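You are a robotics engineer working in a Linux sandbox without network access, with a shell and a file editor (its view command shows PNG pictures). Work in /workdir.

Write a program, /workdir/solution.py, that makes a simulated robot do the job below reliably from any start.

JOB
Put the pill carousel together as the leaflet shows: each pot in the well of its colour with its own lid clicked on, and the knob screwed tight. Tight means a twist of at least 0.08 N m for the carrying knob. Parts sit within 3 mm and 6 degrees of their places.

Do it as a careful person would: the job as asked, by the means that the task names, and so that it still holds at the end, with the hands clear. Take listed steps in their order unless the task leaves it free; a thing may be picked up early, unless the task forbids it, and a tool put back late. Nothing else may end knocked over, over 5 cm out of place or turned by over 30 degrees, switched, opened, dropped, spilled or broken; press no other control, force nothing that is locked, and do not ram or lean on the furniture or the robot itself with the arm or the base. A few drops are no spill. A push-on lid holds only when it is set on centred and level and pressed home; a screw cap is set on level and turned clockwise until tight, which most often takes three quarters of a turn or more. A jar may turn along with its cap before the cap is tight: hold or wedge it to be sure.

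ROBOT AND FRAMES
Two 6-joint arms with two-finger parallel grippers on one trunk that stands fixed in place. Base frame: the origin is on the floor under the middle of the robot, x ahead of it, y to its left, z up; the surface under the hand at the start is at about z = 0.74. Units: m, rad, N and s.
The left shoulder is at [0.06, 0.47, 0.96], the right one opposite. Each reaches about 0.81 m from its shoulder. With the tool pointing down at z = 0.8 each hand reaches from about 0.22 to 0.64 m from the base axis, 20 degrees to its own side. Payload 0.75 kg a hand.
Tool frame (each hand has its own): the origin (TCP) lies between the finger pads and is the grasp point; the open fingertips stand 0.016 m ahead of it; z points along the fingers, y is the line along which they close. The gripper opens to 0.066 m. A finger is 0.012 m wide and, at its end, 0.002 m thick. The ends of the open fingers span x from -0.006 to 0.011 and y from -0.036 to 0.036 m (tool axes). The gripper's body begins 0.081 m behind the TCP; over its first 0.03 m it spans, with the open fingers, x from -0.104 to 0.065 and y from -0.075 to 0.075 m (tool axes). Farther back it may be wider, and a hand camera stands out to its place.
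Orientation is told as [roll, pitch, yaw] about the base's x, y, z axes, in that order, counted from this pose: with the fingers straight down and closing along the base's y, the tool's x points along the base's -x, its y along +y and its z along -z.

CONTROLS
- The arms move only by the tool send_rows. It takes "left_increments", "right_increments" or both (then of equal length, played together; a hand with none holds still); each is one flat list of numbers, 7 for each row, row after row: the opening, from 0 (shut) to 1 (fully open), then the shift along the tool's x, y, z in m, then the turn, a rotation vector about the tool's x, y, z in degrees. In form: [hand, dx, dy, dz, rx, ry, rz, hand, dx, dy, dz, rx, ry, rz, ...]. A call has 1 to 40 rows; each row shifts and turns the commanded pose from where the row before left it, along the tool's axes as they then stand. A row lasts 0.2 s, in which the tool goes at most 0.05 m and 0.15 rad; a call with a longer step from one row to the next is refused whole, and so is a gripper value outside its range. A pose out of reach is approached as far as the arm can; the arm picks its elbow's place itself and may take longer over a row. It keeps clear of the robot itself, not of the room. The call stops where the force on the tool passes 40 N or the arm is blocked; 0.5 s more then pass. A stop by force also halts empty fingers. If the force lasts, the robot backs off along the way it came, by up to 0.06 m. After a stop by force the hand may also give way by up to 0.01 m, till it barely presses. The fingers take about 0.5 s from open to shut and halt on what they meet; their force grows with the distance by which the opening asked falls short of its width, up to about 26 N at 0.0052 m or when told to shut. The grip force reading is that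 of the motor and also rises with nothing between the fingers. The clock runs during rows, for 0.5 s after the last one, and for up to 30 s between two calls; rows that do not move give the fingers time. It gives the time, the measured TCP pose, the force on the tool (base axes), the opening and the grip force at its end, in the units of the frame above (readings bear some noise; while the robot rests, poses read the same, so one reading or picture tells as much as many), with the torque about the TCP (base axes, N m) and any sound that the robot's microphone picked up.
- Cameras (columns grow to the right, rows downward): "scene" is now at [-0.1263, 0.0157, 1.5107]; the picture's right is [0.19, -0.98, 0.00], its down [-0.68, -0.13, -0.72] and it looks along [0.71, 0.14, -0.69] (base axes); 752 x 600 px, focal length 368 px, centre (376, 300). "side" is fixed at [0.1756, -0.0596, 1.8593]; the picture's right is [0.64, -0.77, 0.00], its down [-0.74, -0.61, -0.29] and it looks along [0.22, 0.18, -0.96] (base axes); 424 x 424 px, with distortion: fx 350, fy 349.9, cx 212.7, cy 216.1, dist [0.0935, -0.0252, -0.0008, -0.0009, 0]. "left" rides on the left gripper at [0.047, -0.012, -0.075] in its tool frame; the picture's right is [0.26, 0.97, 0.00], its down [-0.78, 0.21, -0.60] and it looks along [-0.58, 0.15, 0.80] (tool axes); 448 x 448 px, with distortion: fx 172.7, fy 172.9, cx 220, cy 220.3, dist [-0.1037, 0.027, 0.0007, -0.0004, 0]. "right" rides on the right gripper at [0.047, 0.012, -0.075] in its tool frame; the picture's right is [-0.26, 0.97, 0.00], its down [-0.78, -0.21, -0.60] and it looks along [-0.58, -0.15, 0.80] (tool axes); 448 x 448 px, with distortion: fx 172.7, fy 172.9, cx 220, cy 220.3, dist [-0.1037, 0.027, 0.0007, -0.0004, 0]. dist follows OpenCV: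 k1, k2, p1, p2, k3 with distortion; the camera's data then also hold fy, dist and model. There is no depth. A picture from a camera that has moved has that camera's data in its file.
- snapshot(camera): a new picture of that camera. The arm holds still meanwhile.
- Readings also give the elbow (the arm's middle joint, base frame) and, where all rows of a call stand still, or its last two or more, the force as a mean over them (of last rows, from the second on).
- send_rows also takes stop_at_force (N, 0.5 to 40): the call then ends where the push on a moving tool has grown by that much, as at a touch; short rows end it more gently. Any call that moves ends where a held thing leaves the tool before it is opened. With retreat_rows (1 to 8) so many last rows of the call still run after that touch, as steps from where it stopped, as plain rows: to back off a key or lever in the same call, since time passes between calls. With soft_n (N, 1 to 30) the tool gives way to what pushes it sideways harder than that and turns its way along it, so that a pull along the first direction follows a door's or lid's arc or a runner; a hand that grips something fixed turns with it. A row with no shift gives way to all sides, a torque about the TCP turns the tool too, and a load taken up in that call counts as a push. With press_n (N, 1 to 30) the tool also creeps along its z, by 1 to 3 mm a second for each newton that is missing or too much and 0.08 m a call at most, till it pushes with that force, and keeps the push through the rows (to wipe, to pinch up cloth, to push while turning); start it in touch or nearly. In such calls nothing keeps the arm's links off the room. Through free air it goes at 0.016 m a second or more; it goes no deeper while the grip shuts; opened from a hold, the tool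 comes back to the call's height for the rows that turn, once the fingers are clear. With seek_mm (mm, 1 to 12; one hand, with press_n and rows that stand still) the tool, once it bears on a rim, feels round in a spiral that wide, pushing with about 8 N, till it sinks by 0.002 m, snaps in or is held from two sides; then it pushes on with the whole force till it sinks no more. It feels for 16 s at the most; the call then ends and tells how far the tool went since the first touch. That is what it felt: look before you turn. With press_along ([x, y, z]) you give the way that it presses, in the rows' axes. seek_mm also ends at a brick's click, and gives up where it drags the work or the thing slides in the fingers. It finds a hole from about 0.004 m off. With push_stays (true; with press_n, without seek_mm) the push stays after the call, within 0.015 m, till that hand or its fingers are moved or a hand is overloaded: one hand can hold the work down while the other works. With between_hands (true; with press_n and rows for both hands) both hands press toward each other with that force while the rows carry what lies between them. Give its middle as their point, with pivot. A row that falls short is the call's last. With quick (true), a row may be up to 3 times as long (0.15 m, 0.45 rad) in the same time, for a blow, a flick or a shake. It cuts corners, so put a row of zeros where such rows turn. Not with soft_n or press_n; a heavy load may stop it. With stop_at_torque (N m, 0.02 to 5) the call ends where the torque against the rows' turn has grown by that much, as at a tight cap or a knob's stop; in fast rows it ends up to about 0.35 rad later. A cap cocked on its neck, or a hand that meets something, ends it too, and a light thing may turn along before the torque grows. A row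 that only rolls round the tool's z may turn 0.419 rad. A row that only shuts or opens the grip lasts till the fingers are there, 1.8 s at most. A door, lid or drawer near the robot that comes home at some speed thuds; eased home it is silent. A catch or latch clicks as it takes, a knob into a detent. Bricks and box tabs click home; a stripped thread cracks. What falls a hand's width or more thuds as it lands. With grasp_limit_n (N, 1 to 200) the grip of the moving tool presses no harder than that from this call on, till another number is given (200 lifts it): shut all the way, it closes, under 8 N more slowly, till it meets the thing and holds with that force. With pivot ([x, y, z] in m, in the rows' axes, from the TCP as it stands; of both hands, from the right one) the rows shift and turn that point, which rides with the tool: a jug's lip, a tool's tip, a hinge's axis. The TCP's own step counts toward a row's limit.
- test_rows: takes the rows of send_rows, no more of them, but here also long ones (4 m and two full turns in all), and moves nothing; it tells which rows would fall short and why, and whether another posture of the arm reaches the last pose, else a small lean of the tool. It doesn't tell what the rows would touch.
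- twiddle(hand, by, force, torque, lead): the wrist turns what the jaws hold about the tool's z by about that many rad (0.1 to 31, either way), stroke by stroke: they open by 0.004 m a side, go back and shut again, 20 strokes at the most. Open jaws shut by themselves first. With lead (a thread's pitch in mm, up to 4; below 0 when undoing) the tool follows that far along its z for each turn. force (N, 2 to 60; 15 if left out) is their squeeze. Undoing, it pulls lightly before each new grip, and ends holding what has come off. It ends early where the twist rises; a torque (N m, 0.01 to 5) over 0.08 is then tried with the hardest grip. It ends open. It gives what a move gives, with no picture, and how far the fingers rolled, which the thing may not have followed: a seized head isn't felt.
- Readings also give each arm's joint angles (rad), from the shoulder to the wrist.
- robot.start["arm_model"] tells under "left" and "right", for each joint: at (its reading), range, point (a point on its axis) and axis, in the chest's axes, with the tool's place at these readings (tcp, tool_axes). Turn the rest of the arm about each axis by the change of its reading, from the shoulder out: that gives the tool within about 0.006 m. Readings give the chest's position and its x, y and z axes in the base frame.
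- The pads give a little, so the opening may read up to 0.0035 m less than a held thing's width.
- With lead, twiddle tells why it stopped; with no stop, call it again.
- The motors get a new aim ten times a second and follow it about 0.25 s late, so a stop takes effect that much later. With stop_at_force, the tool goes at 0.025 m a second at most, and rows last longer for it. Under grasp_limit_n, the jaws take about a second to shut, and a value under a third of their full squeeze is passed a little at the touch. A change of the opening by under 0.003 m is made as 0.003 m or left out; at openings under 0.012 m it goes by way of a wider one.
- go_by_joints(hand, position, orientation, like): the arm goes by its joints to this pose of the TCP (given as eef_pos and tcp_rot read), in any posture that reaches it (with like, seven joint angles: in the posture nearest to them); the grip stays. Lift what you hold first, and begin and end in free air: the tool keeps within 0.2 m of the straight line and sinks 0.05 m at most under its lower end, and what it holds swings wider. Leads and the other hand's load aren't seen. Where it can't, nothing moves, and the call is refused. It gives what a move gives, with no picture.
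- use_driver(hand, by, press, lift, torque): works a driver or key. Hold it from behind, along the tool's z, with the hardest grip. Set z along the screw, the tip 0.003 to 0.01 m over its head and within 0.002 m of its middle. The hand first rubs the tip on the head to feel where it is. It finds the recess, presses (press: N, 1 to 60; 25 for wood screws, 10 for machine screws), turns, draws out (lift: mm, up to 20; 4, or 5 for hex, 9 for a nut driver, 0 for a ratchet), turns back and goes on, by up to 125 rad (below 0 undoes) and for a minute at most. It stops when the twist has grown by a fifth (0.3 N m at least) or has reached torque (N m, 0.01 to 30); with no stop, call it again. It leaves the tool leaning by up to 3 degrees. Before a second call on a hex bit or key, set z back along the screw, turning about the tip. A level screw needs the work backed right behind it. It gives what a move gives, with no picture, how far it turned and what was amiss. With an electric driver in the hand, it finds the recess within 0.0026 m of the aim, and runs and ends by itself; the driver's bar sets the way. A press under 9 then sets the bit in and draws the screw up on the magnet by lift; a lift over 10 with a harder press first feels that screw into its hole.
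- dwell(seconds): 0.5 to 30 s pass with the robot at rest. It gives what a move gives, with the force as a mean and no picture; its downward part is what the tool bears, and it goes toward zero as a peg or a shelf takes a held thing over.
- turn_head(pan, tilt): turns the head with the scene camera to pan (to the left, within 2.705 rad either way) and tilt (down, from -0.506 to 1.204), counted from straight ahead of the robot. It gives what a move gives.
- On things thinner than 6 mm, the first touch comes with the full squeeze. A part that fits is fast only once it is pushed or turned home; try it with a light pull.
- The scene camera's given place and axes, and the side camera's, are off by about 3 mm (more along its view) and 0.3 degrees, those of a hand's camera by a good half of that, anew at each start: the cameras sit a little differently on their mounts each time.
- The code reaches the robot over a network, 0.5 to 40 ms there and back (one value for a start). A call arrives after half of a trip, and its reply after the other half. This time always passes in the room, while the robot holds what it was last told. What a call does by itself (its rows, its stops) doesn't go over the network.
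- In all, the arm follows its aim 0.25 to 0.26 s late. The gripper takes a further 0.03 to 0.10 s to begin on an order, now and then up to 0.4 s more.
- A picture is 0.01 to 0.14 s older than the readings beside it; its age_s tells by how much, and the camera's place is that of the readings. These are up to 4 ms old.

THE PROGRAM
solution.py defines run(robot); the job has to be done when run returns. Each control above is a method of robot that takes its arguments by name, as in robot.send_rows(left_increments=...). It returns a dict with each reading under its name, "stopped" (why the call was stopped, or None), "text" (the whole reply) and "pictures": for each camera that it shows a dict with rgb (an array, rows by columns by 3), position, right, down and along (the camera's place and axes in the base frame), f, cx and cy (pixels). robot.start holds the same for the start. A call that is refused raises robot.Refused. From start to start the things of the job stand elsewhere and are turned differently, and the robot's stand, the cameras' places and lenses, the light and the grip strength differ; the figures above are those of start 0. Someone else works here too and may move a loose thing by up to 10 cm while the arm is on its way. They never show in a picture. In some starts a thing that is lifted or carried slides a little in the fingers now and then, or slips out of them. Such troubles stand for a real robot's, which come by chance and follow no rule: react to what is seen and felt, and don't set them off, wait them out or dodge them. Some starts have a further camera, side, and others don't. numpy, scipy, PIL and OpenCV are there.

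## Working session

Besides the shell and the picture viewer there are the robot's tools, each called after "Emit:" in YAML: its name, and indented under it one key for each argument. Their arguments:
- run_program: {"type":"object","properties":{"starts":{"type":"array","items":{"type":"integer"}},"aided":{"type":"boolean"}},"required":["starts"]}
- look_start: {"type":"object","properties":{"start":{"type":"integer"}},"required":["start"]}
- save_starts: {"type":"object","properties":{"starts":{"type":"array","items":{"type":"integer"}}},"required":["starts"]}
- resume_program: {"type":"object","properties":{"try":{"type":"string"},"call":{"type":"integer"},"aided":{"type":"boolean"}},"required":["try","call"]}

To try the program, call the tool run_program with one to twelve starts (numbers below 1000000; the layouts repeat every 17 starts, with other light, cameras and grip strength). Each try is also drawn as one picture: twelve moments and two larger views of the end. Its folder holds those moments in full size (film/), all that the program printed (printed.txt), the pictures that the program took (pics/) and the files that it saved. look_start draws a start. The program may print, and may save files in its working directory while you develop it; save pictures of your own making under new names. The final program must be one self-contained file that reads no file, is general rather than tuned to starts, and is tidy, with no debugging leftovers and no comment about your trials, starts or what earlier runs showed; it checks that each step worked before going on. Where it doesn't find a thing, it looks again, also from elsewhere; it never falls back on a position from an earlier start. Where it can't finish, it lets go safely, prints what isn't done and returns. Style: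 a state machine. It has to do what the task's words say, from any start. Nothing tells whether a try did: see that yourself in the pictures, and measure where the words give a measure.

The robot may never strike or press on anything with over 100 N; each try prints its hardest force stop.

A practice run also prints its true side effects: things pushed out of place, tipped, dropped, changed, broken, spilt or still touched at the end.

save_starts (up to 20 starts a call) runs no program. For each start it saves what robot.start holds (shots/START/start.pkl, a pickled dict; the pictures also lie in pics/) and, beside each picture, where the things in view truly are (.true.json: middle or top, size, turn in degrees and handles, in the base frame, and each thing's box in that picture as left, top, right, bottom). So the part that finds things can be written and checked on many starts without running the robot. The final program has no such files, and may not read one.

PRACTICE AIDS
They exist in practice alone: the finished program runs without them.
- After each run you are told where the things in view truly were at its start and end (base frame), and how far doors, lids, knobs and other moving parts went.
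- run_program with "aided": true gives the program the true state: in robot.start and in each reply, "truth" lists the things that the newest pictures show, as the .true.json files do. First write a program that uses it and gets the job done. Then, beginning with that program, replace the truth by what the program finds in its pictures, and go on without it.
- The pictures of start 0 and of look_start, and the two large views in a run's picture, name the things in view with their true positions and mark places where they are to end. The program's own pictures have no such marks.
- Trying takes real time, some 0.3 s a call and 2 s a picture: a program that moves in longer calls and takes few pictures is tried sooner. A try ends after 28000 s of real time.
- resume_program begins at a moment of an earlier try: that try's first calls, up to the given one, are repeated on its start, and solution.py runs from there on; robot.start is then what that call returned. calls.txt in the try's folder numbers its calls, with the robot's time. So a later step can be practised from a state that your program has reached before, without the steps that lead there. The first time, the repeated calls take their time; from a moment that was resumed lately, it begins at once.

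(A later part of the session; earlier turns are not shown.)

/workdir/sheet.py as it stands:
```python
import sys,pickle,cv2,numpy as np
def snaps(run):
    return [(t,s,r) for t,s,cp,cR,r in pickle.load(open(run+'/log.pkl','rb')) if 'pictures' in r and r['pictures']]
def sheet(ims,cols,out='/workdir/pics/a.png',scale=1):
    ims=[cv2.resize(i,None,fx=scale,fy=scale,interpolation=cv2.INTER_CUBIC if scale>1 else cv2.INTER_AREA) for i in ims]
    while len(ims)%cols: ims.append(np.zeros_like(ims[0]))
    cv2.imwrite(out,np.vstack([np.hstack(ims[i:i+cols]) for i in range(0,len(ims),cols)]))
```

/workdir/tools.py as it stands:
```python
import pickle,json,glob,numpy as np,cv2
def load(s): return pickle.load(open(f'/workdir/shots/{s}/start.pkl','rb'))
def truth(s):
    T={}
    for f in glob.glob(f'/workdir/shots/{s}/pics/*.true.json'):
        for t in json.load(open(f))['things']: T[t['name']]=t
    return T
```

```bash
cd /workdir && cat src/a_base.py src/b_parts.py src/dev.py
```

```text
import itertools
from collections import namedtuple

import cv2
import numpy as np
from scipy.optimize import least_squares
from scipy.spatial.transform import Rotation

# ---------------------------------------------------------------- geometry

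UP = np.array([0.0, 0.0, 1.0])
FINGERS_DOWN = np.diag([-1.0, 1.0, -1.0])


def turn(vector):
    return Rotation.from_rotvec(vector).as_matrix()


def turn_vector(R):
    return Rotation.from_matrix(R).as_rotvec()


def about_y(a):
    c, s = np.cos(a), np.sin(a)
    return np.array([[c, 0, s], [0, 1, 0], [-s, 0, c]])


def about_z(a):
    c, s = np.cos(a), np.sin(a)
    return np.array([[c, -s, 0], [s, c, 0], [0, 0, 1]])


def pose(R=np.eye(3), p=(0, 0, 0)):
    T = np.eye(4)
    T[:3, :3], T[:3, 3] = R, p
    return T


def inverse(T):
    return pose(T[:3, :3].T, -T[:3, :3].T @ T[:3, 3])


def apply(T, points):
    return np.asarray(points) @ T[:3, :3].T + T[:3, 3]


def shifted(T, by):
    return pose(T[:3, :3], T[:3, 3] + by)


def between(A, B, share):
    R = turn(share * turn_vector(B[:3, :3] @ A[:3, :3].T)) @ A[:3, :3]
    return pose(R, A[:3, 3] + share * (B[:3, 3] - A[:3, 3]))


def swung(T, centre, angle):
    """T turned about the upright axis through centre."""
    c = np.array([centre[0], centre[1], 0.0])
    return pose(about_z(angle), c) @ pose(p=-c) @ T


def length(v):
    return np.linalg.norm(v, axis=-1)


def bearing(v):
    return np.arctan2(v[1], v[0])


def heading(angle):
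    return np.stack([np.cos(angle), np.sin(angle), np.zeros_like(angle)], -1)


def wrapped(angle):
    return (angle + np.pi) % (2 * np.pi) - np.pi


def slant(T):
    """The angle between a pose's z and the vertical."""
    return np.arccos(np.clip(T[2, 2], -1, 1))


def aimed(yaw, lean):
    """Tool axes: fingers down, their tips leaning forward toward yaw."""
    return about_z(yaw) @ about_y(-lean) @ FINGERS_DOWN


class Setback(Exception):
    """A step did not work out; it may be tried again."""


# ---------------------------------------------------------------- the kit

TABLE = 0.74
Tube = namedtuple("Tube", "paint r z0 z1 bore x y", defaults=(0.0, 0.0, 0.0))
Part = namedtuple("Part", "paint r height grip_r grip_z")  # grip_z: how high above its base the fingertips stay

COLOURS = ("green", "yellow", "orange", "red", "pink", "purple", "blue")  # the leaflet's order, anticlockwise
WELL_STEP = 2 * np.pi / len(COLOURS)
WELL_CIRCLE, WELL_RIM, PLATE, LID_SEAT = 0.067, 0.0128, 0.0045, 0.0255
HUB, SPINDLE, SPINDLE_TIP, THREAD = 0.015, 0.004, 0.131, 0.012

PARTS = {  # in the leaflet's order
    "foot": Part("steel", 0.08, 0.0117, SPINDLE, 0.09),
    "ring": Part("black", 0.0275, 0.008, 0.0275, 0.001),
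    "turntable": Part("white", 0.098, 0.028, HUB, 0.01),
    **{c + " pot": Part(c, 0.0208, 0.034, 0.0208, 0.018) for c in COLOURS},
    **{c + " lid": Part(c, 0.0245, 0.0115, 0.0245, 0.002) for c in COLOURS},
    "long column": Part("steel", 0.0129, 0.04, 0.0129, 0.022),
    "dish": Part("white", 0.029, 0.014, 0.029, 0.003),
    "short column": Part("steel", 0.0099, 0.012, 0.0099, 0.002),
    "knob": Part("teal", 0.0173, 0.0165, 0.0173, 0.003),
}
STACK = ("foot", "ring", "turntable", "long column", "dish", "short column", "knob")


def well(colour):
    """A well's middle on the turntable's plate."""
    return WELL_CIRCLE * heading(WELL_STEP * COLOURS.index(colour)) + PLATE * UP


def seat(name):
    """Where a part's base belongs, in the frame of the foot turned along with the turntable."""
    if name in STACK:
        return sum(PARTS[under].height for under in STACK[:STACK.index(name)]) * UP
    return seat("turntable") + well(PARTS[name].paint) + name.endswith("lid") * LID_SEAT * UP


def shape(name):
    """A part as tubes along z, standing on its origin."""
    paint, r, height = PARTS[name][:3]
    if name == "foot":
        return [Tube(paint, r, 0, height), Tube("mirror", SPINDLE, height, SPINDLE_TIP - THREAD),
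                Tube("thread", SPINDLE, SPINDLE_TIP - THREAD, SPINDLE_TIP)]
    if name == "turntable":
        rims = [Tube(c, 0.0255, PLATE, WELL_RIM, 0.0219, *well(c)[:2]) for c in COLOURS]
        return [Tube(paint, r, 0, PLATE), Tube(paint, HUB, PLATE, height), *rims]
    return [Tube(paint, r, 0, height)]


def moved(tubes, by):
    return [t._replace(x=t.x + by[0], y=t.y + by[1], z0=t.z0 + by[2], z1=t.z1 + by[2]) for t in tubes]


def placed(tubes, T):
    """Tubes set upright at the pose T."""
    spots = apply(T, [(t.x, t.y, 0) for t in tubes])
    return [t._replace(x=x, y=y, z0=t.z0 + T[2, 3], z1=t.z1 + T[2, 3]) for t, (x, y, _) in zip(tubes, spots)]


# ---- DEV ONLY
import pickle, time, traceback
np.set_printoptions(suppress=True, linewidth=220, precision=2)
LOG = []
_out = open("dev.txt", "w")
def say(*a):
    print("[%.1f]" % _now[0], *a, file=_out, flush=True)
_now = [0.0]
def note(tag, **k): LOG.append((tag, k))
class Tap:
    def __init__(s, robot):
        s._r = robot; s.start = robot.start; s.Refused = robot.Refused; s.truth = {}
        LOG.append(("start", dict(reply=robot.start))); s._take(robot.start)
    def _take(s, r):
        if "t" in r: _now[0] = r["t"]
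        tr = r.get("truth") or []
        for t in (tr.get("things", []) if isinstance(tr, dict) else tr): s.truth[t["name"]] = t
    def __getattr__(s, name):
        f = getattr(s._r, name)
        def call(**k):
            r = f(**k); LOG.append((name, dict(args=k, reply=r))); s._take(r)
            extra = [l for l in r["text"].split("\n") if l and not l.startswith(("t:", "left_", "right_", "chest", "head pan", "left joints", "right joints"))]
            if name != "snapshot" and (extra or r.get("stopped")): say("   >>", name, r.get("stopped"), extra)
            return r
        return call
def dev_run(robot, body):
    tap = Tap(robot)
    try: body(tap)
    except Exception:
        say(traceback.format_exc()); print(traceback.format_exc()[-600:])
    finally:
        pickle.dump(LOG, open("log.pkl", "wb"))
def dump_state(b, tag):
    import copy
    d = {k: v for k, v in b.__dict__.items() if k not in ("robot", "arms", "hand")}
    d["arms"] = [{k: v for k, v in a.__dict__.items() if k not in ("robot", "reply")} for a in b.arms]
    d["fixtures"] = [tuple(t) for t in d["fixtures"]]
    d["hand"] = b.arms.index(b.hand) if getattr(b, "hand", None) else None
    n = len([1 for t, k in LOG if "args" in k]) + _base[0]
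    pickle.dump(d, open(f"state_{n:04d}.pkl", "wb")); say("STATE", n, tag)
_base = [0]
def load_state(b, path):
    d = pickle.load(open(path, "rb")); _base[0] = int(path[-8:-4])
    for a, s in zip(b.arms, d.pop("arms")): a.__dict__.update(s)
    h = d.pop("hand"); b.hand = None if h is None else b.arms[h]
    b.__dict__.update(d); b.fixtures = [Tube(*t) for t in b.fixtures]
```

```bash
cd /workdir && cat src/e_arm.py src/g_room.py
```

```text
# ---------------------------------------------------------------- the arms

SHOULDER = {"left": np.array([0.06, 0.47, 0.96]), "right": np.array([0.06, -0.47, 0.96])}
UPPER_ARM, BEND, FOREARM, HAND = np.hypot(0.3, 0.06), np.arctan2(0.06, 0.3), 0.3, 0.1997
JOINT_RANGE = np.array([(-2.6, 2.6), (-1.7, 1.2), (0.4, 2.9), (-2.0, 2.0), (0.2, 2.1), (-2.9, 2.9)])
STIFFNESS = np.array([150.0, 250.0, 200.0, 40.0, 40.0, 10.0])  # N m / rad
OPEN, TIP, PAD = 0.066, 0.016, 0.003  # the widest gap; the fingertips' z and the pads' x in the tool frame
# The left hand as its own camera sees it: one finger's corners, and four edges of the open fingers.
FINGER = 1e-3 * np.array([(-2, -1, 17), (9, -1, 17), (-2, 3, 17), (9, 3, 17), (-24, 4, -56), (33, -1, -53), (33, 12, -53),
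                          (25, 26, -50), (18, 18, -22), (-24, 26, -56), (14, 45, -66), (-12, 45, -66)])
FINGER_EDGES = 1e-3 * np.array([[(-1.1, -32.6, 16.7), (-26.8, -40.3, -35.3)], [(17.5, -45.8, -20.3), (8.3, -35.1, 16.7)],
                                [(-22.8, 39.8, -35.3), (-2.8, 33.8, 16.7)], [(7.5, 36.3, 16.7), (16.1, 50.5, -20.3)]])
CAMERA = np.array([0.047, -0.0125, -0.0745])


def tool_pose(side, q):
    column = about_z(q[0])
    forearm = column @ about_y(q[1] + q[2])
    R = forearm @ about_z(q[3]) @ about_y(q[4]) @ about_z(q[5])
    elbow = SHOULDER[side] + column @ about_y(q[1] + BEND)[:, 2] * UPPER_ARM
    return pose(R, elbow + forearm[:, 2] * FOREARM + R[:, 2] * HAND)


def joint_angles(side, T):
    """The elbow-up posture for a pose; a stretched arm if it is too far."""
    wrist = T[:3, 3] - T[:3, 2] * HAND - SHOULDER[side]
    far, out = length(wrist), length(wrist[:2])
    upper = np.arctan2(out, wrist[2]) - np.arccos(min(1, (UPPER_ARM ** 2 + far ** 2 - FOREARM ** 2) / (2 * UPPER_ARM * far)))
    fore = np.arctan2(out - UPPER_ARM * np.sin(upper), wrist[2] - UPPER_ARM * np.cos(upper))
    M = (about_z(bearing(wrist)) @ about_y(fore)).T @ T[:3, :3]
    return np.array([bearing(wrist), upper - BEND, fore - upper + BEND, np.arctan2(M[1, 2], M[0, 2]),
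                     np.arccos(np.clip(M[2, 2], -1, 1)), np.arctan2(M[2, 1], -M[2, 0])])


def difference(A, B):
    """The shift and the turn that take pose A to pose B."""
    return np.r_[B[:3, 3] - A[:3, 3], turn_vector(B[:3, :3] @ A[:3, :3].T)]


def jacobian(side, q):
    T = tool_pose(side, q)
    return np.column_stack([difference(T, tool_pose(side, q + step)) for step in 1e-6 * np.eye(6)]) * 1e6


def lag(q, way):
    """How far each joint stays behind its command, by weight and friction, when it turns the given way."""
    lean = (about_y(q[1] + q[2]) @ about_z(q[3]) @ about_y(q[4]))[0, 2]
    lever = 1.5 * UPPER_ARM * np.sin(q[1] + BEND) + FOREARM * np.sin(q[1] + q[2]) + 0.15 * lean
    sag, friction = np.array([[0, -33 * lever, -7, 0, -0.5 - 9 * lean, 0], [2.7, 4 + 16 * lever, 10, 2.5, 5, 3]])
    return 1e-3 * (sag + friction * way)


def eased(count):
    return 0.5 - 0.5 * np.cos(np.pi * np.arange(1, count + 1) / count)


class Arm:
    """One arm. Poses are true ones: the joints' readings with their measured offsets added."""

    def __init__(self, robot, side):
        self.robot, self.side = robot, side
        self.mirror = np.array([1, 1 if side == "left" else -1, 1])
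        self.offsets, self.way, self.trim = np.zeros(6), np.zeros(6), np.zeros((3, 6))
        self.read(robot.start)
        self.opening, self.aim, self.cast = OPEN, self.angles, None
        self.mount = inverse(self.T) @ View(robot.start["pictures"][side]).T
        self.mount[:3, 3] = CAMERA * self.mirror

    def read(self, reply):
        R = Rotation.from_euler("xyz", reply[self.side + "_tcp_rot"]).as_matrix() @ FINGERS_DOWN
        self.angles = joint_angles(self.side, pose(R, reply[self.side + "_eef_pos"]))
        self.gap, self.force = reply[self.side + "_finger_gap"], np.array(reply[self.side + "_wrist_force"])
        self.reply = reply

    @property
    def q(self):
        return self.angles + self.offsets

    @property
    def T(self):
        return tool_pose(self.side, self.q)

    def reaches(self, T):
        q = joint_angles(self.side, T) - self.offsets
        return bool(np.all((q > JOINT_RANGE[:, 0]) & (q < JOINT_RANGE[:, 1])))

    def regain(self):
        """Give the arm a known command again, where it stands, after a call that was cut short."""
        self.way = np.zeros(6)
        self.aim = self.angles + lag(self.q, self.way)
        T = tool_pose(self.side, self.aim)
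        self.read(self.robot.go_by_joints(
            hand=self.side, position=T[:3, 3].tolist(), like=list(self.reply[self.side + "_joint angles"]),
            orientation=Rotation.from_matrix(T[:3, :3] @ FINGERS_DOWN).as_euler("xyz").tolist()))

    def play(self, aims, **options):
        """Send joint commands, one to a row; too long a step is cut into several rows."""
        rows, last = [], tool_pose(self.side, self.aim)
        for aim in aims:
            T = tool_pose(self.side, aim)
            step = difference(last, T)
            count = 1 + int(max(length(step[:3]) / 0.048, length(step[3:]) / 0.145))
            for goal in [between(last, T, (k + 1) / count) for k in range(count)]:
                step = inverse(last) @ goal
                rows.append([self.opening / OPEN, *step[:3, 3], *np.degrees(turn_vector(step[:3, :3]))])
                last = goal
        self.aim = aims[-1]
        for k in range(0, len(rows), 40):
            self.read(self.robot.send_rows(**{self.side + "_increments": np.ravel(rows[k:k + 40]).tolist()}, **options))
            if self.reply["stopped"] or "out of reach" in self.reply["text"]:
                why = self.reply["stopped"] or "out of reach"
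                self.regain()
                raise Setback(f"the {self.side} arm was stopped: {why}")

    def follow(self, path, push=None, free=True, friction=0.9):
        """Go through these joint angles. A push is a force to put on what the hand meets."""
        aims, aim, last, moving = [], self.aim, self.q, np.full(6, push is not None or not free)
        for q in path:
            turning = abs(q - last) > 0.0012
            self.way, last = np.where(turning, np.sign(q - last), self.way), np.where(turning, q, last)
            moving |= turning
            which = (self.way.astype(int) + 1, np.arange(6))
            aim = np.where(moving, q - self.offsets + lag(q, friction * self.way) + self.trim[which], aim)
            aims.append(aim if push is None else aim + jacobian(self.side, q)[:3].T @ push / STIFFNESS)
        self.play(aims + aims[-1:])
        if free and push is None:
            self.trim[which] = np.clip(self.trim[which] + 0.35 * moving * (path[-1] - self.q), -0.008, 0.008)

    def line(self, A, B, step):
        """Joint angles along a straight way that starts and ends gently."""
        change = difference(A, B)
        count = 1 + int(np.pi / 2 * max(length(change[:3]) / step, length(change[3:]) / (4 * step)))
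        return [joint_angles(self.side, between(A, B, share)) for share in eased(count)]

    def arc(self, A, B):
        """Joint angles along the way on which all joints turn evenly."""
        a, b = joint_angles(self.side, A), joint_angles(self.side, B)
        change = difference(A, B)
        count = 1 + int(np.pi / 2 * max(length(change[:3]) / 0.04, length(change[3:]) / 0.14, abs(b - a).max() / 0.2))
        return [a + share * (b - a) for share in eased(count)]

    def move(self, T, step=0.015, **options):
        self.follow(self.line(self.T, T, step), **options)

    def settle(self, T, within=0.0006):
        """Close in on a pose; the wrist, which is the finest, takes up the last bit sideways."""
        weights, allowed = np.array([1, 1, 0, 0.01, 0.01, 0.03]), np.array([within, within, 0.0012, 0.012, 0.012, 0.02])
        for _ in range(4):
            miss = difference(self.T, T)
            if np.all(abs(miss) < allowed):
                return
            J = jacobian(self.side, self.q)[:, 3:]
            wrist = np.linalg.lstsq(J * weights[:, None], miss * weights, rcond=None)[0]
            enough = np.all(abs(miss - J @ wrist) < 0.9 * allowed)
            self.follow([self.q + np.r_[0, 0, 0, wrist] if enough else joint_angles(self.side, T)], friction=0.7)

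    def grip(self, gap):
        self.opening = min(gap, OPEN)
        self.play([self.aim] * 3)

    def look(self):
        """A picture from the hand, with the fingers left out of it."""
        view = View(self.robot.snapshot(camera=self.side)["pictures"][self.side], self.T @ self.mount)
        for sign in (-1, 1):
            corners = apply(inverse(self.mount), (FINGER + (0, self.gap / 2, 0)) * (1, sign, 1))
            hull = cv2.convexHull(np.float32(corners[:, :2] / np.maximum(corners[:, 2:], 0.004)))[:, 0]
            rim = np.linspace(hull, np.roll(hull, -1, 0), 12, axis=1).reshape(-1, 2).clip(-1.7, 1.7)
            cv2.fillPoly(view.hidden, [np.int32(view.pixels(apply(view.T, np.c_[rim, np.ones(len(rim))])).round())], 1)
        view.hidden[385:] = 1
        view.hidden = cv2.dilate(view.hidden, np.ones((9, 9), np.uint8))
        return view.balance(self.cast)
# ---------------------------------------------------------------- room for the hand

PLATFORM = Tube("", 10, 0, 0.835, 0, -9.82, 0)  # the robot's own stand


def block(x, y, z, step=0.012):
    """Points that fill a box."""
    return np.array(list(itertools.product(*(np.linspace(a, b, 2 + int((b - a) / step)) for a, b in (x, y, z)))))


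def finger_points():
    """One finger, from its pad outward."""
    back = np.linspace(0, 0.072, 13)
    near, far = np.interp(back, (0, 0.072), (0.011, 0.033)), np.interp(back, (0, 0.072), (-0.004, -0.024))
    thick = np.interp(back, (0, 0.045, 0.072), (0.0025, 0.022, 0.03))
    return np.vstack([np.c_[x, y, TIP - back] for x in (near, (near + far) / 2, far) for y in (0 * thick, thick)])


BODY = np.vstack([block((-0.025, 0.025), (-0.076, 0.076), (-0.09, -0.07), 0.011),
                  block((-0.11, -0.035), (-0.03, 0.03), (-0.13, -0.085), 0.016),
                  block((0.04, 0.066), (-0.024, 0.024), (-0.09, -0.068)),
                  block((-0.035, 0.035), (-0.035, 0.035), (-0.23, -0.1), 0.024)])
FINGER_POINTS = finger_points()


def hand_points(gap):
    finger = FINGER_POINTS + (0, gap / 2, 0)
    return np.vstack([finger, finger * (1, -1, 1), BODY])


def posts(tubes):
    return np.array([(t.x, t.y, t.r, t.z1) for t in tubes])


def clearance(points, obstacles):
    """The least distance from these points to the posts, which reach down to the floor."""
    low, high = points.min(0) - 0.04, points.max(0) + 0.04
    x, y, r, top = obstacles[(obstacles[:, 3] > low[2])
                             & np.all((obstacles[:, :2] + obstacles[:, 2:3] > low[:2])
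                                      & (obstacles[:, :2] - obstacles[:, 2:3] < high[:2]), 1)].T
    beside = np.hypot(points[:, :1] - x, points[:, 1:2] - y) - r
    return float(np.maximum(beside, points[:, 2:] - top).min(initial=0.04))


def hold(name, spot, yaw, lean):
    """The tool's pose when it holds a part whose base is at spot."""
    R = aimed(yaw, lean)
    height = PARTS[name].grip_z + 0.006 * np.sin(lean) + 0.002 * np.cos(lean)
    return pose(R, spot + height * UP - R @ (PAD, 0, TIP - 0.002))


def around(side, out, inward, z, lean=0.0, twist=0.0):
    """A tool pose told from a shoulder: how far out, and how far round toward the other arm."""
    sign = 1 if side == "right" else -1
    return pose(aimed(sign * (inward + twist), lean), SHOULDER[side] * (1, 1, 0) + out * heading(sign * inward) + z * UP)


def raised(arm, T, z):
    """T lifted to the height z, and drawn in toward the shoulder if the arm needs that."""
    T = shifted(T, max(0, z - T[2, 3]) * UP)
    while joint_angles(arm.side, T)[2] - arm.offsets[2] < JOINT_RANGE[2, 0]:
        T = shifted(T, -0.004 * heading(bearing(T[:3, 3] - SHOULDER[arm.side])))
    return T
```

```bash
cd /workdir && cat src/h_bench.py exp/e1.py
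```

```text
# ---------------------------------------------------------------- the work bench

PARK = (0.24, -0.5, 1.03)
SURVEY_POSES = ((0.54, 0.35, 0.92, 0.45, 0), (0.44, 0.5, 0.92, 0.1, 0.8), (0.42, 0.7, 0.92, 0, -0.7),
                (0.56, 0.85, 0.93, 0.35, -0.4), (0.52, 1.05, 0.93, 0, 0.3))


class Bench:
    """What is known of the table, and the things that a hand can do there."""

    def __init__(self, robot):
        self.robot = robot
        self.arms = [Arm(robot, side) for side in SHOULDER]
        self.at, self.fitted, self.fixtures = {}, [], []
        self.held, self.in_hand = None, None
        self.head_error = np.eye(4)

    def carousel(self):
        return [t for name in ["foot"] + self.fitted[1:] for t in moved(shape(name), seat(name))]

    def tubes(self, but=()):
        return [t for name, T in self.at.items() if name not in but
                for t in placed(self.carousel() if name == "foot" else shape(name), T)]

    def obstacles(self, but=()):
        return posts(self.tubes(but) + self.fixtures + [PLATFORM])

    def outline_in_hand(self, arm):
        points = hand_points(max(arm.gap, arm.opening))
        if self.held:
            rim = PARTS[self.held].r * heading(np.arange(0, 2 * np.pi, 0.008 / PARTS[self.held].r))
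            points = np.vstack([points, apply(self.in_hand, np.vstack([rim, rim * 0.7, rim * 0.35]))])
        return points

    def travel(self, arm, goal):
        """Up, across as low as is safe, and down."""
        for other in self.arms:
            if other is not arm:
                self.park(other)
        self.cross(arm, goal)

    def cross(self, arm, goal):
        obstacles, points, start = self.obstacles(), self.outline_in_hand(arm), arm.T
        for z in np.arange(min(start[2, 3], goal[2, 3]), 1.1, 0.02):
            A, B = raised(arm, start, z), raised(arm, goal, z)
            a, b = joint_angles(arm.side, A), joint_angles(arm.side, B)
            way = (apply(tool_pose(arm.side, q), points) for q in np.linspace(a, b, 3 + int(abs(b - a).max() / 0.03)))
            if all(p[:, 2].min() > TABLE + 0.045 and clearance(p, obstacles) > 0.014 for p in way):
                break
        arm.follow(arm.line(start, A, 0.025) + arm.arc(A, B) + arm.line(B, goal, 0.025))

    def park(self, arm):
        T = around(arm.side, *PARK)
        if length(arm.T[:3, 3] - T[:3, 3]) > 0.05:
            self.cross(arm, T)

    def locate(self, view, name, search=24):
        """Correct a part's place from a hand's picture."""
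        tubes = self.carousel() if name == "foot" else shape(name)
        others = [(self.hand.T @ self.in_hand, shape(self.held))] if self.held else []
        found = fit(view, self.at[name], tubes, others, tilt=0.003, spin=0.1, slide=0.02, rise=0.002, search=search)
        say("locate", name, "q %.2f" % found.quality, difference(self.at[name], found.T) * 1e3, "z", found.T[2, 3])
        if found.quality < 0.45:
            raise Setback(f"the {name} is not where it was")
        self.at[name] = pose(about_z(bearing(found.T[:2, 0])), found.T[:3, 3])

    def check_hold(self, view, arm):
        """Correct how the held part sits in the fingers from the hand's picture."""
        found = fit(view, arm.T @ self.in_hand, shape(self.held), tilt=0.01, spin=0.05, slide=0.004, rise=0.002, search=8)
        say("in hand", self.held, "q %.2f" % found.quality, difference(self.in_hand, inverse(arm.T) @ found.T) * 1e3)
        if found.quality > 0.45:
            self.in_hand = inverse(arm.T) @ found.T

    def pick(self, arm, name, yaw, lean):
        part, self.hand = PARTS[name], arm
        top = (SPINDLE_TIP if name == "foot" else part.height) - part.grip_z
        arm.opening = min(OPEN, 2 * part.grip_r + 0.024)
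        self.travel(arm, shifted(hold(name, self.at[name][:3, 3], yaw, lean), max(top + 0.02, 0.05 - part.grip_z) * UP))
        self.locate(arm.look(), name)
        T = hold(name, self.at[name][:3, 3], yaw, lean)
        arm.follow(arm.line(arm.T, shifted(T, (top + 0.004) * UP), 0.015) + arm.line(shifted(T, (top + 0.004) * UP), T, 0.012))
        arm.settle(T, 0.001)
        self.locate(arm.look(), name, search=8)
        say("grasp miss", difference(arm.T, hold(name, self.at[name][:3, 3], yaw, lean)) * 1e3)
        arm.grip(0)
        say("gap", arm.gap, 2 * part.grip_r, arm.reply[arm.side + "_gripper_force"])
        if not -0.005 < arm.gap - 2 * part.grip_r < 0.003:
            raise Setback(f"the fingers did not close on the {name}")
        self.held, self.in_hand = name, inverse(arm.T) @ self.at.pop(name)
        self.in_hand[1, 3] = 0
        arm.move(shifted(arm.T, 0.03 * UP))
        self.check_hold(arm.look(), arm)

    def tool_for(self, spot, yaw):
        """The tool's pose that has the held part upright with its base at spot."""
        T = pose(p=spot) @ inverse(self.in_hand)
        return swung(T, spot, yaw - bearing(T[:2, 1]) + np.pi / 2)

    def let_go(self, arm, play=0.012, rise=0.04):
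        arm.grip(2 * PARTS[self.held].grip_r + play)
        self.held = None
        arm.move(raised(arm, arm.T, arm.T[2, 3] + rise))

    def set_down(self, arm, spot, yaw):
        T = self.tool_for(spot, yaw)
        self.travel(arm, shifted(T, 0.05 * UP))
        arm.move(shifted(T, -0.002 * UP), 0.012, free=False)
        say("set down", difference(arm.T, T) * 1e3)
        name = self.held
        self.at[name] = pose(about_z(bearing((arm.T @ self.in_hand)[:2, 0])), spot)
        self.let_go(arm, rise=0.06)

    def survey(self):
        for arm in self.arms:
            self.park(arm)
        self.robot.turn_head(pan=0.0, tilt=0.9)
        view = View(self.robot.snapshot(camera="scene")["pictures"]["scene"]).balance()
        table, bare = table_top(view)
        self.at = find_parts(view, list(PARTS), table)
        self.fixtures = fixtures(table, bare, self.tubes())
        return view

    def measure_arms(self, head):
        shots = []
        for arm in self.arms:
            for where in SURVEY_POSES:
                self.travel(arm, around(arm.side, *where))
                shots.append((arm, arm.angles, arm.look()))
            views = [view for owner, _, view in shots if owner is arm]
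            arm.cast = np.median([view.cast for view in views], 0)
            place_hand_camera(arm, views)
        calibrate(head, shots, self.at)
def az(arm, p): return bearing(p - SHOULDER[arm.side])
def tr(robot, n):
    t = robot.truth.get(n); return t and (t["centre"], t["tilt"], t["yaw"])
def body(robot):
    b = Bench(robot); L, R = b.arms
    for a in b.arms: a.regain()
    head = b.survey(); say("found", len(b.at), "fixtures", len(b.fixtures)); b.measure_arms(head); say(L.offsets * 1e3, R.offsets * 1e3); dump_state(b, "calibrated")
    p = b.at["foot"][:3, 3].copy(); b.pick(L, "foot", az(L, p), .15); say(tr(robot, "carousel foot"), L.force)
    p += (-.02, .06, 0); b.set_down(L, p, az(L, p)); b.locate(L.look(), "foot"); say(tr(robot, "carousel foot")); b.fitted = ["foot"]; dump_state(b, "foot")
    b.pick(L, "ring", az(L, b.at["ring"][:3, 3]), .3); say(tr(robot, "glide ring"))
    tip = lambda: b.at["foot"][:3, 3] + SPINDLE_TIP * UP
    yaw = az(L, tip()); b.travel(L, b.tool_for(tip() + .02 * UP, yaw))
    v = L.look(); b.check_hold(v, L); b.locate(v, "foot"); dump_state(b, "ring over tip")
    for mode, dx, dy in (("own", 0, 0), ("own", .0015, 0), ("own", 0, -.003), ("seek", 0, 0), ("seek", -.002, .002)):
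        L.move(b.tool_for(tip() + .006 * UP, yaw)); v = L.look(); b.check_hold(v, L); b.locate(v, "foot", 8)
        T = b.tool_for(tip() + about_z(yaw) @ (dx, dy, 0), yaw); L.settle(shifted(T, .004 * UP))
        rel = lambda: (about_z(-yaw) @ (L.T[:3, 3] - b.tool_for(tip(), yaw)[:3, 3]) * 1e3, L.force)
        say(mode, dx, dy, "hover", *rel())
        if mode == "own":
            L.move(shifted(T, -.005 * UP), .003, free=False); say("touch", *rel()); L.look(); say(tr(robot, "glide ring"), tr(robot, "carousel foot"))
            for r in (.001, .002, .003, .004):
                if L.T[2, 3] < T[2, 3] - .003: break
                L.follow([joint_angles("left", shifted(T, r * heading(a) - .005 * UP)) for a in np.linspace(0, 2 * np.pi, int(6 + r * 3000))], free=False, friction=.6); say("circle", r, *rel())
        else:
            r = robot.send_rows(left_increments=[0.] * 21, press_n=3, seek_mm=5, press_along=(L.T[:3, :3].T @ -UP).tolist()); L.read(r); say("seek", *rel()); L.regain()
        L.look(); say(tr(robot, "glide ring"), tr(robot, "carousel foot"))
        L.move(shifted(L.T, (T[2, 3] + .012 - L.T[2, 3]) * UP), .01, free=False)
def run(robot): dev_run(robot, body)
```

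```bash
cd /workdir && cat src/c_vision.py
```

```text
# ---------------------------------------------------------------- pictures

# Colours as log(red / green), log(blue / green): hue in degrees, least and greatest saturation.
PALETTE = {
    "wood": (-35, 0.45, 0.75), "grey": (130, 0.0, 0.2), "red": (-6, 1.0, 2.6), "orange": (-53, 1.1, 2.6),
    "yellow": (-83, 0.8, 3.0), "green": (-133, 0.7, 2.4), "teal": (181, 0.7, 2.4), "blue": (127, 0.85, 2.2),
    "purple": (57, 0.9, 2.3), "pink": (26, 0.5, 1.5),
}
WOOD = np.array([0.45, -0.31])
GREYS = ("black", "steel", "white", "thread", "mirror")
Fit = namedtuple("Fit", "T quality information")


def sample(image, px):
    grid = np.asarray(px, np.float32).reshape(-1, px.shape[-2], 2)
    rows = [cv2.remap(image, g[..., 0], g[..., 1], cv2.INTER_LINEAR, borderMode=cv2.BORDER_REPLICATE)
            for g in np.array_split(grid, 1 + len(grid) // 30000)]
    return np.concatenate(rows).reshape(px.shape[:-1] + image.shape[2:])


class View:
    """A picture with its camera, and how much each pixel looks like each paint."""

    def __init__(self, picture, T=None):
        u, _, v = np.linalg.svd(np.column_stack([picture["right"], picture["down"], picture["along"]]))
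        self.T = pose(u @ v, picture["position"]) if T is None else T
        self.focal = np.array([picture["f"], picture.get("fy", picture["f"])])
        self.centre = np.array([picture["cx"], picture["cy"]])
        self.distortion = np.array(picture.get("dist", np.zeros(5)), float)
        self.rgb = cv2.GaussianBlur(np.asarray(picture["rgb"], np.float32), (0, 0), 0.7)
        self.size = np.array(self.rgb.shape[1::-1])
        self.hidden = np.zeros(self.rgb.shape[:2], np.uint8)
        self.light = np.log(self.rgb + 8).mean(-1)
        logs = np.log((self.rgb + 8) / (320 - self.rgb))  # undoes the camera's squeezing of bright tones
        self.chroma = logs[..., ::2] - logs[..., 1:2]
        self.cast, self.table_light, self.share = np.zeros(2), 4.4, {}

    @property
    def eye(self):
        return self.T[:3, 3]

    def balance(self, cast=None):
        """Take colour cast and brightness from the table top, and sort the pixels by paint."""
        spots = GRID[::2, ::2].reshape(-1, 3)
        u, v = self.pixels(spots[self.sees(spots)]).astype(int).T
        for spread in (0.25, 0.15):
            wood = length(self.chroma[v, u] - self.cast - WOOD) < spread
            if wood.sum() > 100:
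                self.cast = np.median(self.chroma[v, u][wood], 0) - WOOD
                self.table_light = np.median(self.light[v, u][wood])
        if cast is not None:
            self.cast = cast
        tint, weights = self.chroma - np.float32(self.cast), {}
        for paint, (hue, least, most) in PALETTE.items():
            c, s = np.float32(heading(np.radians(hue))[:2])
            along, across = tint[..., 0] * c + tint[..., 1] * s, tint[..., 1] * c - tint[..., 0] * s
            nearest = np.clip(along, least, most)
            weights[paint] = (0.3 + ((along - nearest) / 0.15) ** 2 + (across / (0.1 + 0.1 * nearest)) ** 2) ** -2
        weights["wood"] *= np.exp(-(np.maximum(self.light - self.table_light - 0.35, 0) / 0.12) ** 2)
        total = sum(weights.values())
        self.share = {paint: np.float32(w / total) for paint, w in weights.items()}
        self.share.update({paint: self.share["grey"] for paint in GREYS})
        return self

    def pixels(self, points):
        local = apply(inverse(self.T), points)
        x = np.clip(local[..., :2] / np.maximum(local[..., 2:], 1e-3), -3, 3)
        r2, xy = (x * x).sum(-1, keepdims=True), x[..., :1] * x[..., 1:]
        k1, k2, p1, p2, k3 = self.distortion
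        bent = x * (1 + r2 * (k1 + r2 * (k2 + r2 * k3))) + 2 * xy * [p1, p2] + (r2 + 2 * x * x) * [p2, p1]
        return self.centre + self.focal * bent

    def rays(self, px):
        K = np.array([[self.focal[0], 0, self.centre[0]], [0, self.focal[1], self.centre[1]], [0, 0, 1]])
        x = cv2.undistortPointsIter(np.asarray(px, float).reshape(-1, 1, 2), K, self.distortion, None, None,
                                    (3, 12, 1e-7))[:, 0]
        rays = np.c_[x, np.ones(len(x))] @ self.T[:3, :3].T
        return rays / length(rays)[:, None]

    def sees(self, points):
        px = self.pixels(points)
        ok = (px > 4).all(-1) & (px < self.size - 5).all(-1) & (apply(inverse(self.T), points)[..., 2] > 0.01)
        u, v = px[ok].astype(int).T
        ok[ok] = self.hidden[v, u] == 0
        return ok

    def shares(self, paints, px):
        out = np.zeros(px.shape[:-1], np.float32)
        for paint in set(paints):
            out[paints == paint] = sample(self.share[paint], px[paints == paint])
        return out

    def normals(self, points, tangents):
        along = self.pixels(points + 1e-4 * tangents) - self.pixels(points)
        return along[:, ::-1] * [1, -1] / (length(along)[:, None] + 1e-12)

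    def gradients(self, points, normals):
        """How far each point's image moves along its normal, in pixels for each metre that it is shifted."""
        px = self.pixels(points)
        return np.stack([((self.pixels(points + d) - px) * normals).sum(1) for d in 1e-5 * np.eye(3)], 1) * 1e5


def first_hit(view, px, bodies):
    """For each pixel the number of the nearest tube that it shows, or -1."""
    rays = view.rays(px)
    nearest, who, number = np.full(len(rays), np.inf), np.full(len(rays), -1), 0
    for T, tubes in bodies:
        eye, d = apply(inverse(T), view.eye), rays @ T[:3, :3]
        a = (d[:, :2] ** 2).sum(1) + 1e-12
        for t in tubes:
            o = eye - (t.x, t.y, 0)
            b, c, hits = d[:, :2] @ o[:2], o[:2] @ o[:2], []
            for z in (t.z0, t.z1):
                far = (z - o[2]) / (d[:, 2] + 1e-12)
                r2 = c + far * (2 * b + far * a)
                hits.append((far, (r2 < t.r ** 2) & (r2 >= t.bore ** 2)))
            for r, sign in ((t.r, -1), (t.bore, 1)):
                square = b * b - a * (c - r * r)
                far = (sign * np.sqrt(np.maximum(square, 0)) - b) / a
                z = o[2] + far * d[:, 2]
                hits.append((far, (square > 0) & (z > t.z0) & (z < t.z1)))
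            for far, ok in hits:
                ok &= (far > 0) & (far < nearest)
                nearest[ok], who[ok] = far[ok], number
            number += 1
    return who


def outline(view, T, tubes, others=()):
    """Points of a body where its paint ends in the picture: places on the body, outward normals, paints."""
    eye, points, tangents, owners = apply(inverse(T), view.eye), [], [], []
    for i, t in enumerate(tubes):
        if t.paint == "mirror":
            continue
        axis = np.array([t.x, t.y, 0])
        e = eye - axis
        scale = view.focal[0] / length(e - t.z1 * UP)
        angles = np.linspace(0, 2 * np.pi, int(np.clip(2 * t.r * scale, 20, 120)), endpoint=False)
        for r, z in itertools.product((t.r, t.bore) if t.bore else (t.r,), (t.z0, t.z1)):
            points.append(axis + r * heading(angles) + z * UP)
            tangents.append(heading(angles + np.pi / 2))
        count = int((t.z1 - t.z0) * scale / 3)
        if length(e[:2]) > t.r and count:
            heights = t.z0 + (t.z1 - t.z0) * (np.arange(count)[:, None] + 0.5) / count
            for sign in (-1, 1):
                points.append(axis + t.r * heading(bearing(e) + sign * np.arccos(t.r / length(e[:2]))) + heights * UP)
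                tangents.append(np.tile(UP, (count, 1)))
        owners += [i] * (sum(map(len, points)) - len(owners))
    points, tangents, owners = np.vstack(points), np.vstack(tangents), np.array(owners)
    seen = view.sees(apply(T, points))
    points, tangents, owners = points[seen], tangents[seen], owners[seen]
    if not len(points):
        return points, points[:, :2], owners
    px, normals = view.pixels(apply(T, points)), view.normals(apply(T, points), tangents @ T[:3, :3].T)
    bodies = [(T, tubes), *others]
    paints = np.array(["grey" if t.paint in GREYS else t.paint for _, ts in bodies for t in ts] + ["none"])
    hits = first_hit(view, np.vstack([px + k * normals for k in (-2, -0.15, 0.15, 2)]), bodies).reshape(4, -1)
    same = paints[hits] == paints[owners]
    forward = (hits[1] == owners) & same[0] & ~same[2] & ~same[3]
    backward = (hits[2] == owners) & same[3] & ~same[1] & ~same[0]
    normals[backward] *= -1
    keep = forward | backward
    return points[keep], normals[keep], paints[owners[keep]]


def peaks(steps, strength, merit):
    """Along each row the place of the peak of strength that has most merit, and that merit."""
    top = np.zeros(strength.shape, bool)
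    top[:, 1:-1] = (strength[:, 1:-1] >= strength[:, :-2]) & (strength[:, 1:-1] > strength[:, 2:])
    merit = merit * top
    rows, k = np.arange(len(merit)), merit.argmax(1).clip(1, len(steps) - 2)
    a, b, c = strength[rows, k - 1], strength[rows, k], strength[rows, k + 1]
    return steps[k] + 0.25 * np.clip((a - c) / np.minimum(a - 2 * b + c, -1e-6), -1, 1), merit[rows, k]


def find_edges(view, px, normals, paints, reach):
    steps = np.arange(-reach - 3, reach + 3.1, 0.5)
    lines = px[:, None] + steps[:, None] * normals[:, None]
    rgb, share = sample(view.rgb, lines), view.shares(paints, lines)
    contrast, steps = length(rgb[:, 7:-5] - rgb[:, 5:-7]), steps[6:-6]
    ends = np.maximum(share[:, 3:-9], share[:, 1:-11]) * (1 - np.minimum(share[:, 9:-3], share[:, 11:-1]))
    offset, merit = peaks(steps, contrast, ends * contrast / (contrast + 8) * np.exp(-0.5 * (steps / reach) ** 2))
    return px + offset[:, None] * normals, merit > 0.12


def fit(view, guess, tubes, others=(), tilt=0.01, spin=1e-4, slide=0.01, rise=0.01, search=20):
    """The pose at which a body's outline matches the picture. The four leeways say how far the guess may be off."""
    T, lost = guess.copy(), Fit(guess, 0.0, np.zeros((6, 6)))
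    if search:
        points, normals, paints = outline(view, T, tubes, others)
        if len(points) < 8:
            return lost
        steps = np.arange(-search, search + 1, 2)
        shifts = np.array(list(itertools.product(steps, steps)))
        px, out = view.pixels(apply(T, points))[:, None] + shifts, 2.5 * normals[:, None]
        match = (view.shares(paints, px - out) * (1 - view.shares(paints, px + out))).mean(0)
        best = shifts[np.argmax(match * np.exp(-0.15 * (length(shifts) / search) ** 2))]
        middle = apply(T, points).mean(0)
        before, after = view.rays(view.pixels(middle) + np.array([(0, 0), best]))
        T[:3, 3] += (after - before) * length(middle - view.eye)
    prior = np.diag(np.array([tilt, tilt, spin, slide, slide, rise]) ** -2.0)
    for reach, slack in ((8, 4), (6, 2.5), (4, 1.2), (3, 0.7), (2.5, 0.6)):
        points, normals, paints = outline(view, T, tubes, others)
        if len(points) < 8:
            return lost
        edges, found = find_edges(view, view.pixels(apply(T, points)), normals, paints, reach)
        for _ in range(4):
            world = apply(T, points)
            miss = ((edges - view.pixels(world)) * normals).sum(1)
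            gradients = view.gradients(world, normals)
            J = np.c_[np.cross(world - T[:3, 3], gradients), gradients]
            weights = 4 * min(1, 60 / len(points)) * found / (1 + (miss / slack) ** 2)
            drift = np.r_[turn_vector(T[:3, :3] @ guess[:3, :3].T), T[:3, 3] - guess[:3, 3]]
            information = J.T @ (J * weights[:, None])
            step = np.linalg.solve(information + prior, J.T @ (weights * miss) - prior @ drift)
            T = pose(turn(step[:3]) @ T[:3, :3], T[:3, 3] + step[3:])
    return Fit(T, float(np.mean(found & (abs(miss) < 1.2))), information)
```

```bash
cd /workdir && cat src/d_survey.py src/f_calib.py dv.py && cat t10.py
```

```text
# ---------------------------------------------------------------- finding the parts from the head

CELL = 0.004
GRID = np.stack(np.meshgrid(np.arange(0.16, 0.86, CELL), np.arange(-0.8, 0.8, CELL), [TABLE], indexing="ij"), -1)[:, :, 0]
# Brightness against the table top, as a logarithm: usual value and spread.
BRIGHTNESS = {"foot": (0.5, 0.3), "ring": (-0.45, 0.3), "dish": (0.65, 0.35), "long column": (0.15, 0.6),
              "short column": (0.1, 0.6), "turntable": (0.85, 0.3)}


def cell_of(xy):
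    index = np.round((np.asarray(xy)[..., :2] - GRID[0, 0, :2]) / CELL).astype(int)
    return tuple(np.moveaxis(np.clip(index, 0, np.array(GRID.shape[:2]) - 1), -1, 0))


def opened(mask, width):
    """The mask without what is narrower than width."""
    return cv2.morphologyEx(np.uint8(mask), cv2.MORPH_OPEN, np.ones((width, width), np.uint8), borderValue=0)


def table_top(view):
    """Two masks over GRID: the table, and where its bare wood shows."""
    px = view.pixels(GRID)
    wood = (sample(view.share["wood"], px) > 0.5) & view.sees(GRID)
    wood = cv2.morphologyEx(np.uint8(wood), cv2.MORPH_CLOSE, np.ones((3, 3), np.uint8))
    count, labels, stats, _ = cv2.connectedComponentsWithStats(opened(wood, 5))
    broad = opened(labels == 1 + stats[1:, cv2.CC_STAT_AREA].argmax(), 13) if count > 1 else 0 * wood
    beside = np.flatnonzero(broad[GRID[:, 0, 0] < 0.45].any(0))  # the floor behind it may be wood, too
    if not len(beside):
        raise Setback("the table is not in view")
    broad[:, :beside[0]] = broad[:, beside[-1] + 1:] = 0
    table = cv2.fillConvexPoly(0 * wood, cv2.convexHull(cv2.findNonZero(broad)), 1) > 0
    return table, table & (opened(wood, 3) > 0)


def fixtures(table, bare, tubes):
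    """Whatever else stands on the table, as tall posts."""
    covered = cv2.erode(np.uint8(table), np.ones((5, 5), np.uint8)) & ~bare
    for t in tubes:
        covered[length(GRID[..., :2] - (t.x, t.y)) < t.r + 0.01] = 0
    covered = opened(covered | (1 - opened(1 - covered, 7)), 19)
    rim = covered - cv2.erode(covered, np.ones((7, 7), np.uint8))
    return [Tube("", 0.01, 0, TABLE + 0.3, 0, x, y) for x, y, _ in GRID[::3, ::3][rim[::3, ::3] > 0]]


def silhouette(view, spots, r, height, count=24):
    """For upright cylinders at these spots, the pixels round their outlines."""
    angles = np.linspace(0, 2 * np.pi, count, endpoint=False)
    toward = np.arctan2(*(view.eye - spots).T[1::-1])
    z = height * np.clip(0.5 - 1.5 * np.cos(angles), 0, 1)
    return view.pixels(spots[:, None] + r * heading(toward[:, None] + angles) + z[:, None] * UP)


def likeness(view, name):
    """How much each pixel looks like this part."""
    share = view.share[PARTS[name].paint]
    if name not in BRIGHTNESS:
        return cv2.morphologyEx(share, cv2.MORPH_CLOSE, np.ones((5, 5), np.uint8))
    usual, spread = BRIGHTNESS[name]
    off = np.maximum(abs(view.light - view.table_light - usual) - spread, 0)
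    share = share * np.exp(-(off / 0.2) ** 2)
    return np.float32(share + sum(view.share[c] for c in COLOURS) if name == "turntable" else share)


def best_spot(view, name, allowed, claimed):
    """Where the picture looks most like this part standing on the table, and how much."""
    r, height = PARTS[name][1:3]
    height = PLATE if name == "turntable" else height
    like = likeness(view, name) * ~claimed
    spots = GRID[allowed]
    spots = spots[sample(cv2.blur(like, (5, 5)), view.pixels(spots + height / 2 * UP)[:, None])[:, 0] > 0.25]
    if not len(spots):
        return 0.0, None
    inside = sum(weight * sample(like, silhouette(view, spots, share * r, height)).mean(1)
                 for share, weight in ((0.3, 0.2), (0.65, 0.35), (0.85, 0.45)))
    around = silhouette(view, spots, r + 0.007, height)
    wood = sample(view.share["wood"], around).mean(1)
    score = inside * (1 - sample(like, around).mean(1)) * (wood ** 2 if "column" in name else np.minimum(1, 2 * wood))
    return float(score.max()), spots[score.argmax()]


def turntable_angle(view, spot):
    """The bearing of the first well of a turntable that lies at spot."""
    angles = np.arange(0, 2 * np.pi, 0.04)
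    rim = 0.0235 * heading(np.linspace(0, 2 * np.pi, 16, endpoint=False)) + 0.009 * UP
    score = sum(sample(view.share[c], view.pixels(spot + WELL_CIRCLE * heading(angles + i * WELL_STEP)[:, None] + rim)).mean(1)
                for i, c in enumerate(COLOURS))
    return angles[score.argmax()]


def brightness(view, spot):
    return sample(view.light, silhouette(view, spot[None], 0.012, 0.02)).mean()


def find_parts(view, names, allowed, known=()):
    """Poses of those named parts that the picture shows on the table; known tubes are not looked at."""
    claimed, allowed, spots = np.zeros(view.hidden.shape, np.uint8), allowed.copy(), {}

    def claim(tubes):
        for t in tubes:
            px = silhouette(view, np.array([[t.x, t.y, t.z0]]), 1.05 * t.r + 0.002, t.z1 - t.z0)[0]
            cv2.fillConvexPoly(claimed, cv2.convexHull(np.int32(px.round())), 1)
            allowed[length(GRID[..., :2] - (t.x, t.y)) < t.r + 0.006] = False

    claim(known)
    for widest, narrowest in itertools.pairwise((1, 0.05, 0.015, 0.011, 0)):
        best = {name: best_spot(view, name, allowed, claimed > 0) for name in names if narrowest < PARTS[name].r <= widest}
        while best:
            name = max(best, key=lambda n: best[n][0])
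            score, spot = best.pop(name)
            if score < 0.3:
                break
            spots[name] = spot
            claim(moved(shape(name), spot))
            for other, (_, there) in best.items():
                if there is not None and length(there - spot) < PARTS[name].r + PARTS[other].r + 0.04:
                    best[other] = best_spot(view, other, allowed, claimed > 0)
    for pot, lid in ((c + " pot", c + " lid") for c in COLOURS):
        if pot in spots and lid in spots and brightness(view, spots[pot]) > brightness(view, spots[lid]):
            spots[pot], spots[lid] = spots[lid], spots[pot]
    found = {}
    for name, spot in spots.items():
        T = pose(about_z(turntable_angle(view, spot) if name == "turntable" else 0), spot)
        found[name] = fit(view, T, shape(name), tilt=1e-4, spin=0.05 if name == "turntable" else 1e-4, slide=0.005,
                          rise=1e-5, search=0).T
    return found
# ---------------------------------------------------------------- calibration


def place_hand_camera(arm, views):
    """Correct where the camera sits on its hand, from the edges of the open fingers in its pictures."""
    ends = FINGER_EDGES[:, ::arm.mirror[1]] * arm.mirror
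    points = np.linspace(ends[:, 0], ends[:, 1], 25, axis=1).reshape(-1, 3)
    tangents = np.repeat(ends[:, 1] - ends[:, 0], 25, 0) * 20
    for reach in (10, 5, 3):
        rows, offsets = [], []
        for view in views:
            view.T = arm.mount
            normals, steps = view.normals(points, tangents), np.arange(-reach - 2, reach + 2.1, 0.5)
            light = sample(view.light, view.pixels(points)[:, None] + steps[:, None] * normals[:, None])
            offset, merit = peaks(steps[4:-4], np.exp(light[:, 6:-2]) - np.exp(light[:, 2:-6]),
                                  (light[:, 8:] - light[:, :-8]) * np.exp(-0.3 * (steps[4:-4] / reach) ** 2))
            rows.append(-view.gradients(points, normals)[merit > 0.15])
            offsets.append(offset[merit > 0.15])
        rows, offsets = np.vstack(rows), np.concatenate(offsets)
        shift = least_squares(lambda d: np.r_[rows @ d - offsets, 100 * d], np.zeros(3), loss="cauchy", f_scale=reach / 4).x
        arm.mount = shifted(arm.mount, shift)


def calibrate(head, shots, at):
    """Make all pictures agree on where the parts lie, by the arms' joint offsets and the head camera's place.

    Each shot is an arm, its joint readings and its picture. Returns the number of parts that each arm has seen."""
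    names, given = list(at), head.T
    views, part = [head] + [view for _, _, view in shots], {"left": slice(0, 6), "right": slice(6, 12)}
    leeway = np.r_[np.full(12, 0.04), np.full(3, 0.008), np.full(3, 0.006), np.full(2 * len(names), 0.05)]
    start = x = np.r_[np.zeros(18), np.ravel([at[name][:2, 3] for name in names])]

    def cameras(x):
        return np.array([pose(turn(x[12:15]) @ given[:3, :3], given[:3, 3] + x[15:18])]
                        + [tool_pose(arm.side, angles + x[part[arm.side]]) @ arm.mount for arm, angles, _ in shots])

    def spots(x):
        return np.c_[x[18:].reshape(-1, 2), np.full(len(names), TABLE)]

    def misses(x):
        T = cameras(x)[camera]
        local = np.einsum("nji,nj->ni", T[:, :3, :3], spots(x)[thing] - T[:, :3, 3])
        return np.r_[2 * np.arcsinh(np.einsum("nij,nj->ni", weight, local - seen).ravel() / 2), (x - start) / leeway]

    for search in (40, 12, 0):
        sightings = []
        for (i, (view, T)), (j, name) in itertools.product(enumerate(zip(views, cameras(x))), enumerate(names)):
            view.T = T
            if not view.sees(at[name][None, :3, 3])[0]:
                continue
            found = fit(view, at[name], shape(name), tilt=1e-4, spin=0.1, slide=0.03, rise=0.03, search=search if i else 0)
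            if found.quality > 0.6:
                ray = found.T[:3, 3] - view.eye
                spread = (np.linalg.inv(found.information[3:, 3:] + 100 * np.eye(3)) + 0.02 ** 2 * np.outer(ray, ray)
                          + (0.0003 ** 2 + (0.001 * length(ray)) ** 2) * np.eye(3))
                sightings.append((i, j, ray @ T[:3, :3], np.linalg.inv(np.linalg.cholesky(spread)) @ T[:3, :3]))
        if len(sightings) < 10:
            raise Setback("too few parts were seen to measure the arms by")
        camera, thing, seen, weight = map(np.array, zip(*sightings))
        x = least_squares(misses, x, x_scale=leeway, max_nfev=40).x
        for name, spot in zip(names, spots(x)):
            at[name] = pose(at[name][:3, :3], spot)
    head.T = cameras(x)[0]
    for arm, _, _ in shots:
        arm.offsets = x[part[arm.side]]
    return abs(misses(x)[:3 * len(camera)]).reshape(-1, 3).max(1), camera
import glob,pickle,sys,time
for f in sorted(glob.glob('/workdir/src/[a-z]_*.py')): exec(open(f).read())
from tools import *
from sheet import sheet
np.set_printoptions(suppress=True,linewidth=200,precision=1)
NM={'carousel foot':'foot','glide ring':'ring','carousel turntable':'turntable','dose dish':'dish'}
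def nm(n): return NM.get(n,n.replace(' pill pot',' pot').replace(' pot lid',' lid'))
def log(run): return pickle.load(open(f'/workdir/runs/{run}/log.pkl','rb'))
def bgr(v,g=.75): return np.ascontiguousarray((255*(np.asarray(v.rgb if hasattr(v,'rgb') else v['rgb'])[...,::-1]/255.)**g).astype(np.uint8))
def pics(L,cam): return [k['reply']['pictures'][cam] for t,k in L if t=='snapshot' and cam in k['reply']['pictures']]
exec(open('/workdir/dv.py').read())
LAY=pickle.load(open('layouts.pkl','rb'))
G=GRID[::2,::2].reshape(-1,3);dl=length((G-SHOULDER['left'])[:,:2]);dr=length((G-SHOULDER['right'])[:,:2])
for s,(F,fx,bare) in LAY.items():
    f=F['foot'][:3,3];out=f'{s} n{len(F)} L{length((f-SHOULDER["left"])[:2]):.2f} R{length((f-SHOULDER["right"])[:2]):.2f} '
    for near,far in ((.575,.64),(.575,.68),(.575,.71),(.66,.71)):
        ok=(G[:,0]>.33)&(dl<near)&(dr<far);C=G[ok];n=0
        for name,T in F.items():
            if name=='foot':continue
            p=T[:3,3];d=C-f;t=np.clip(((p-f)*d).sum(1)/(d*d).sum(1),0,1)
            n=n+((length(f+t[:,None]*d-p)<.08+PARTS[name].r+.008)&(t>0)|(length(C-p)<.098+PARTS[name].r+.008)&(name not in('ring','turntable')))*(1+2*(name=='turntable'))
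        i=np.argmin(n+length(C-f));out+=f'| {n[i]} d{length(C[i]-f):.2f} ({C[i,0]:.2f},{C[i,1]:.2f}) '
    print(out)
```

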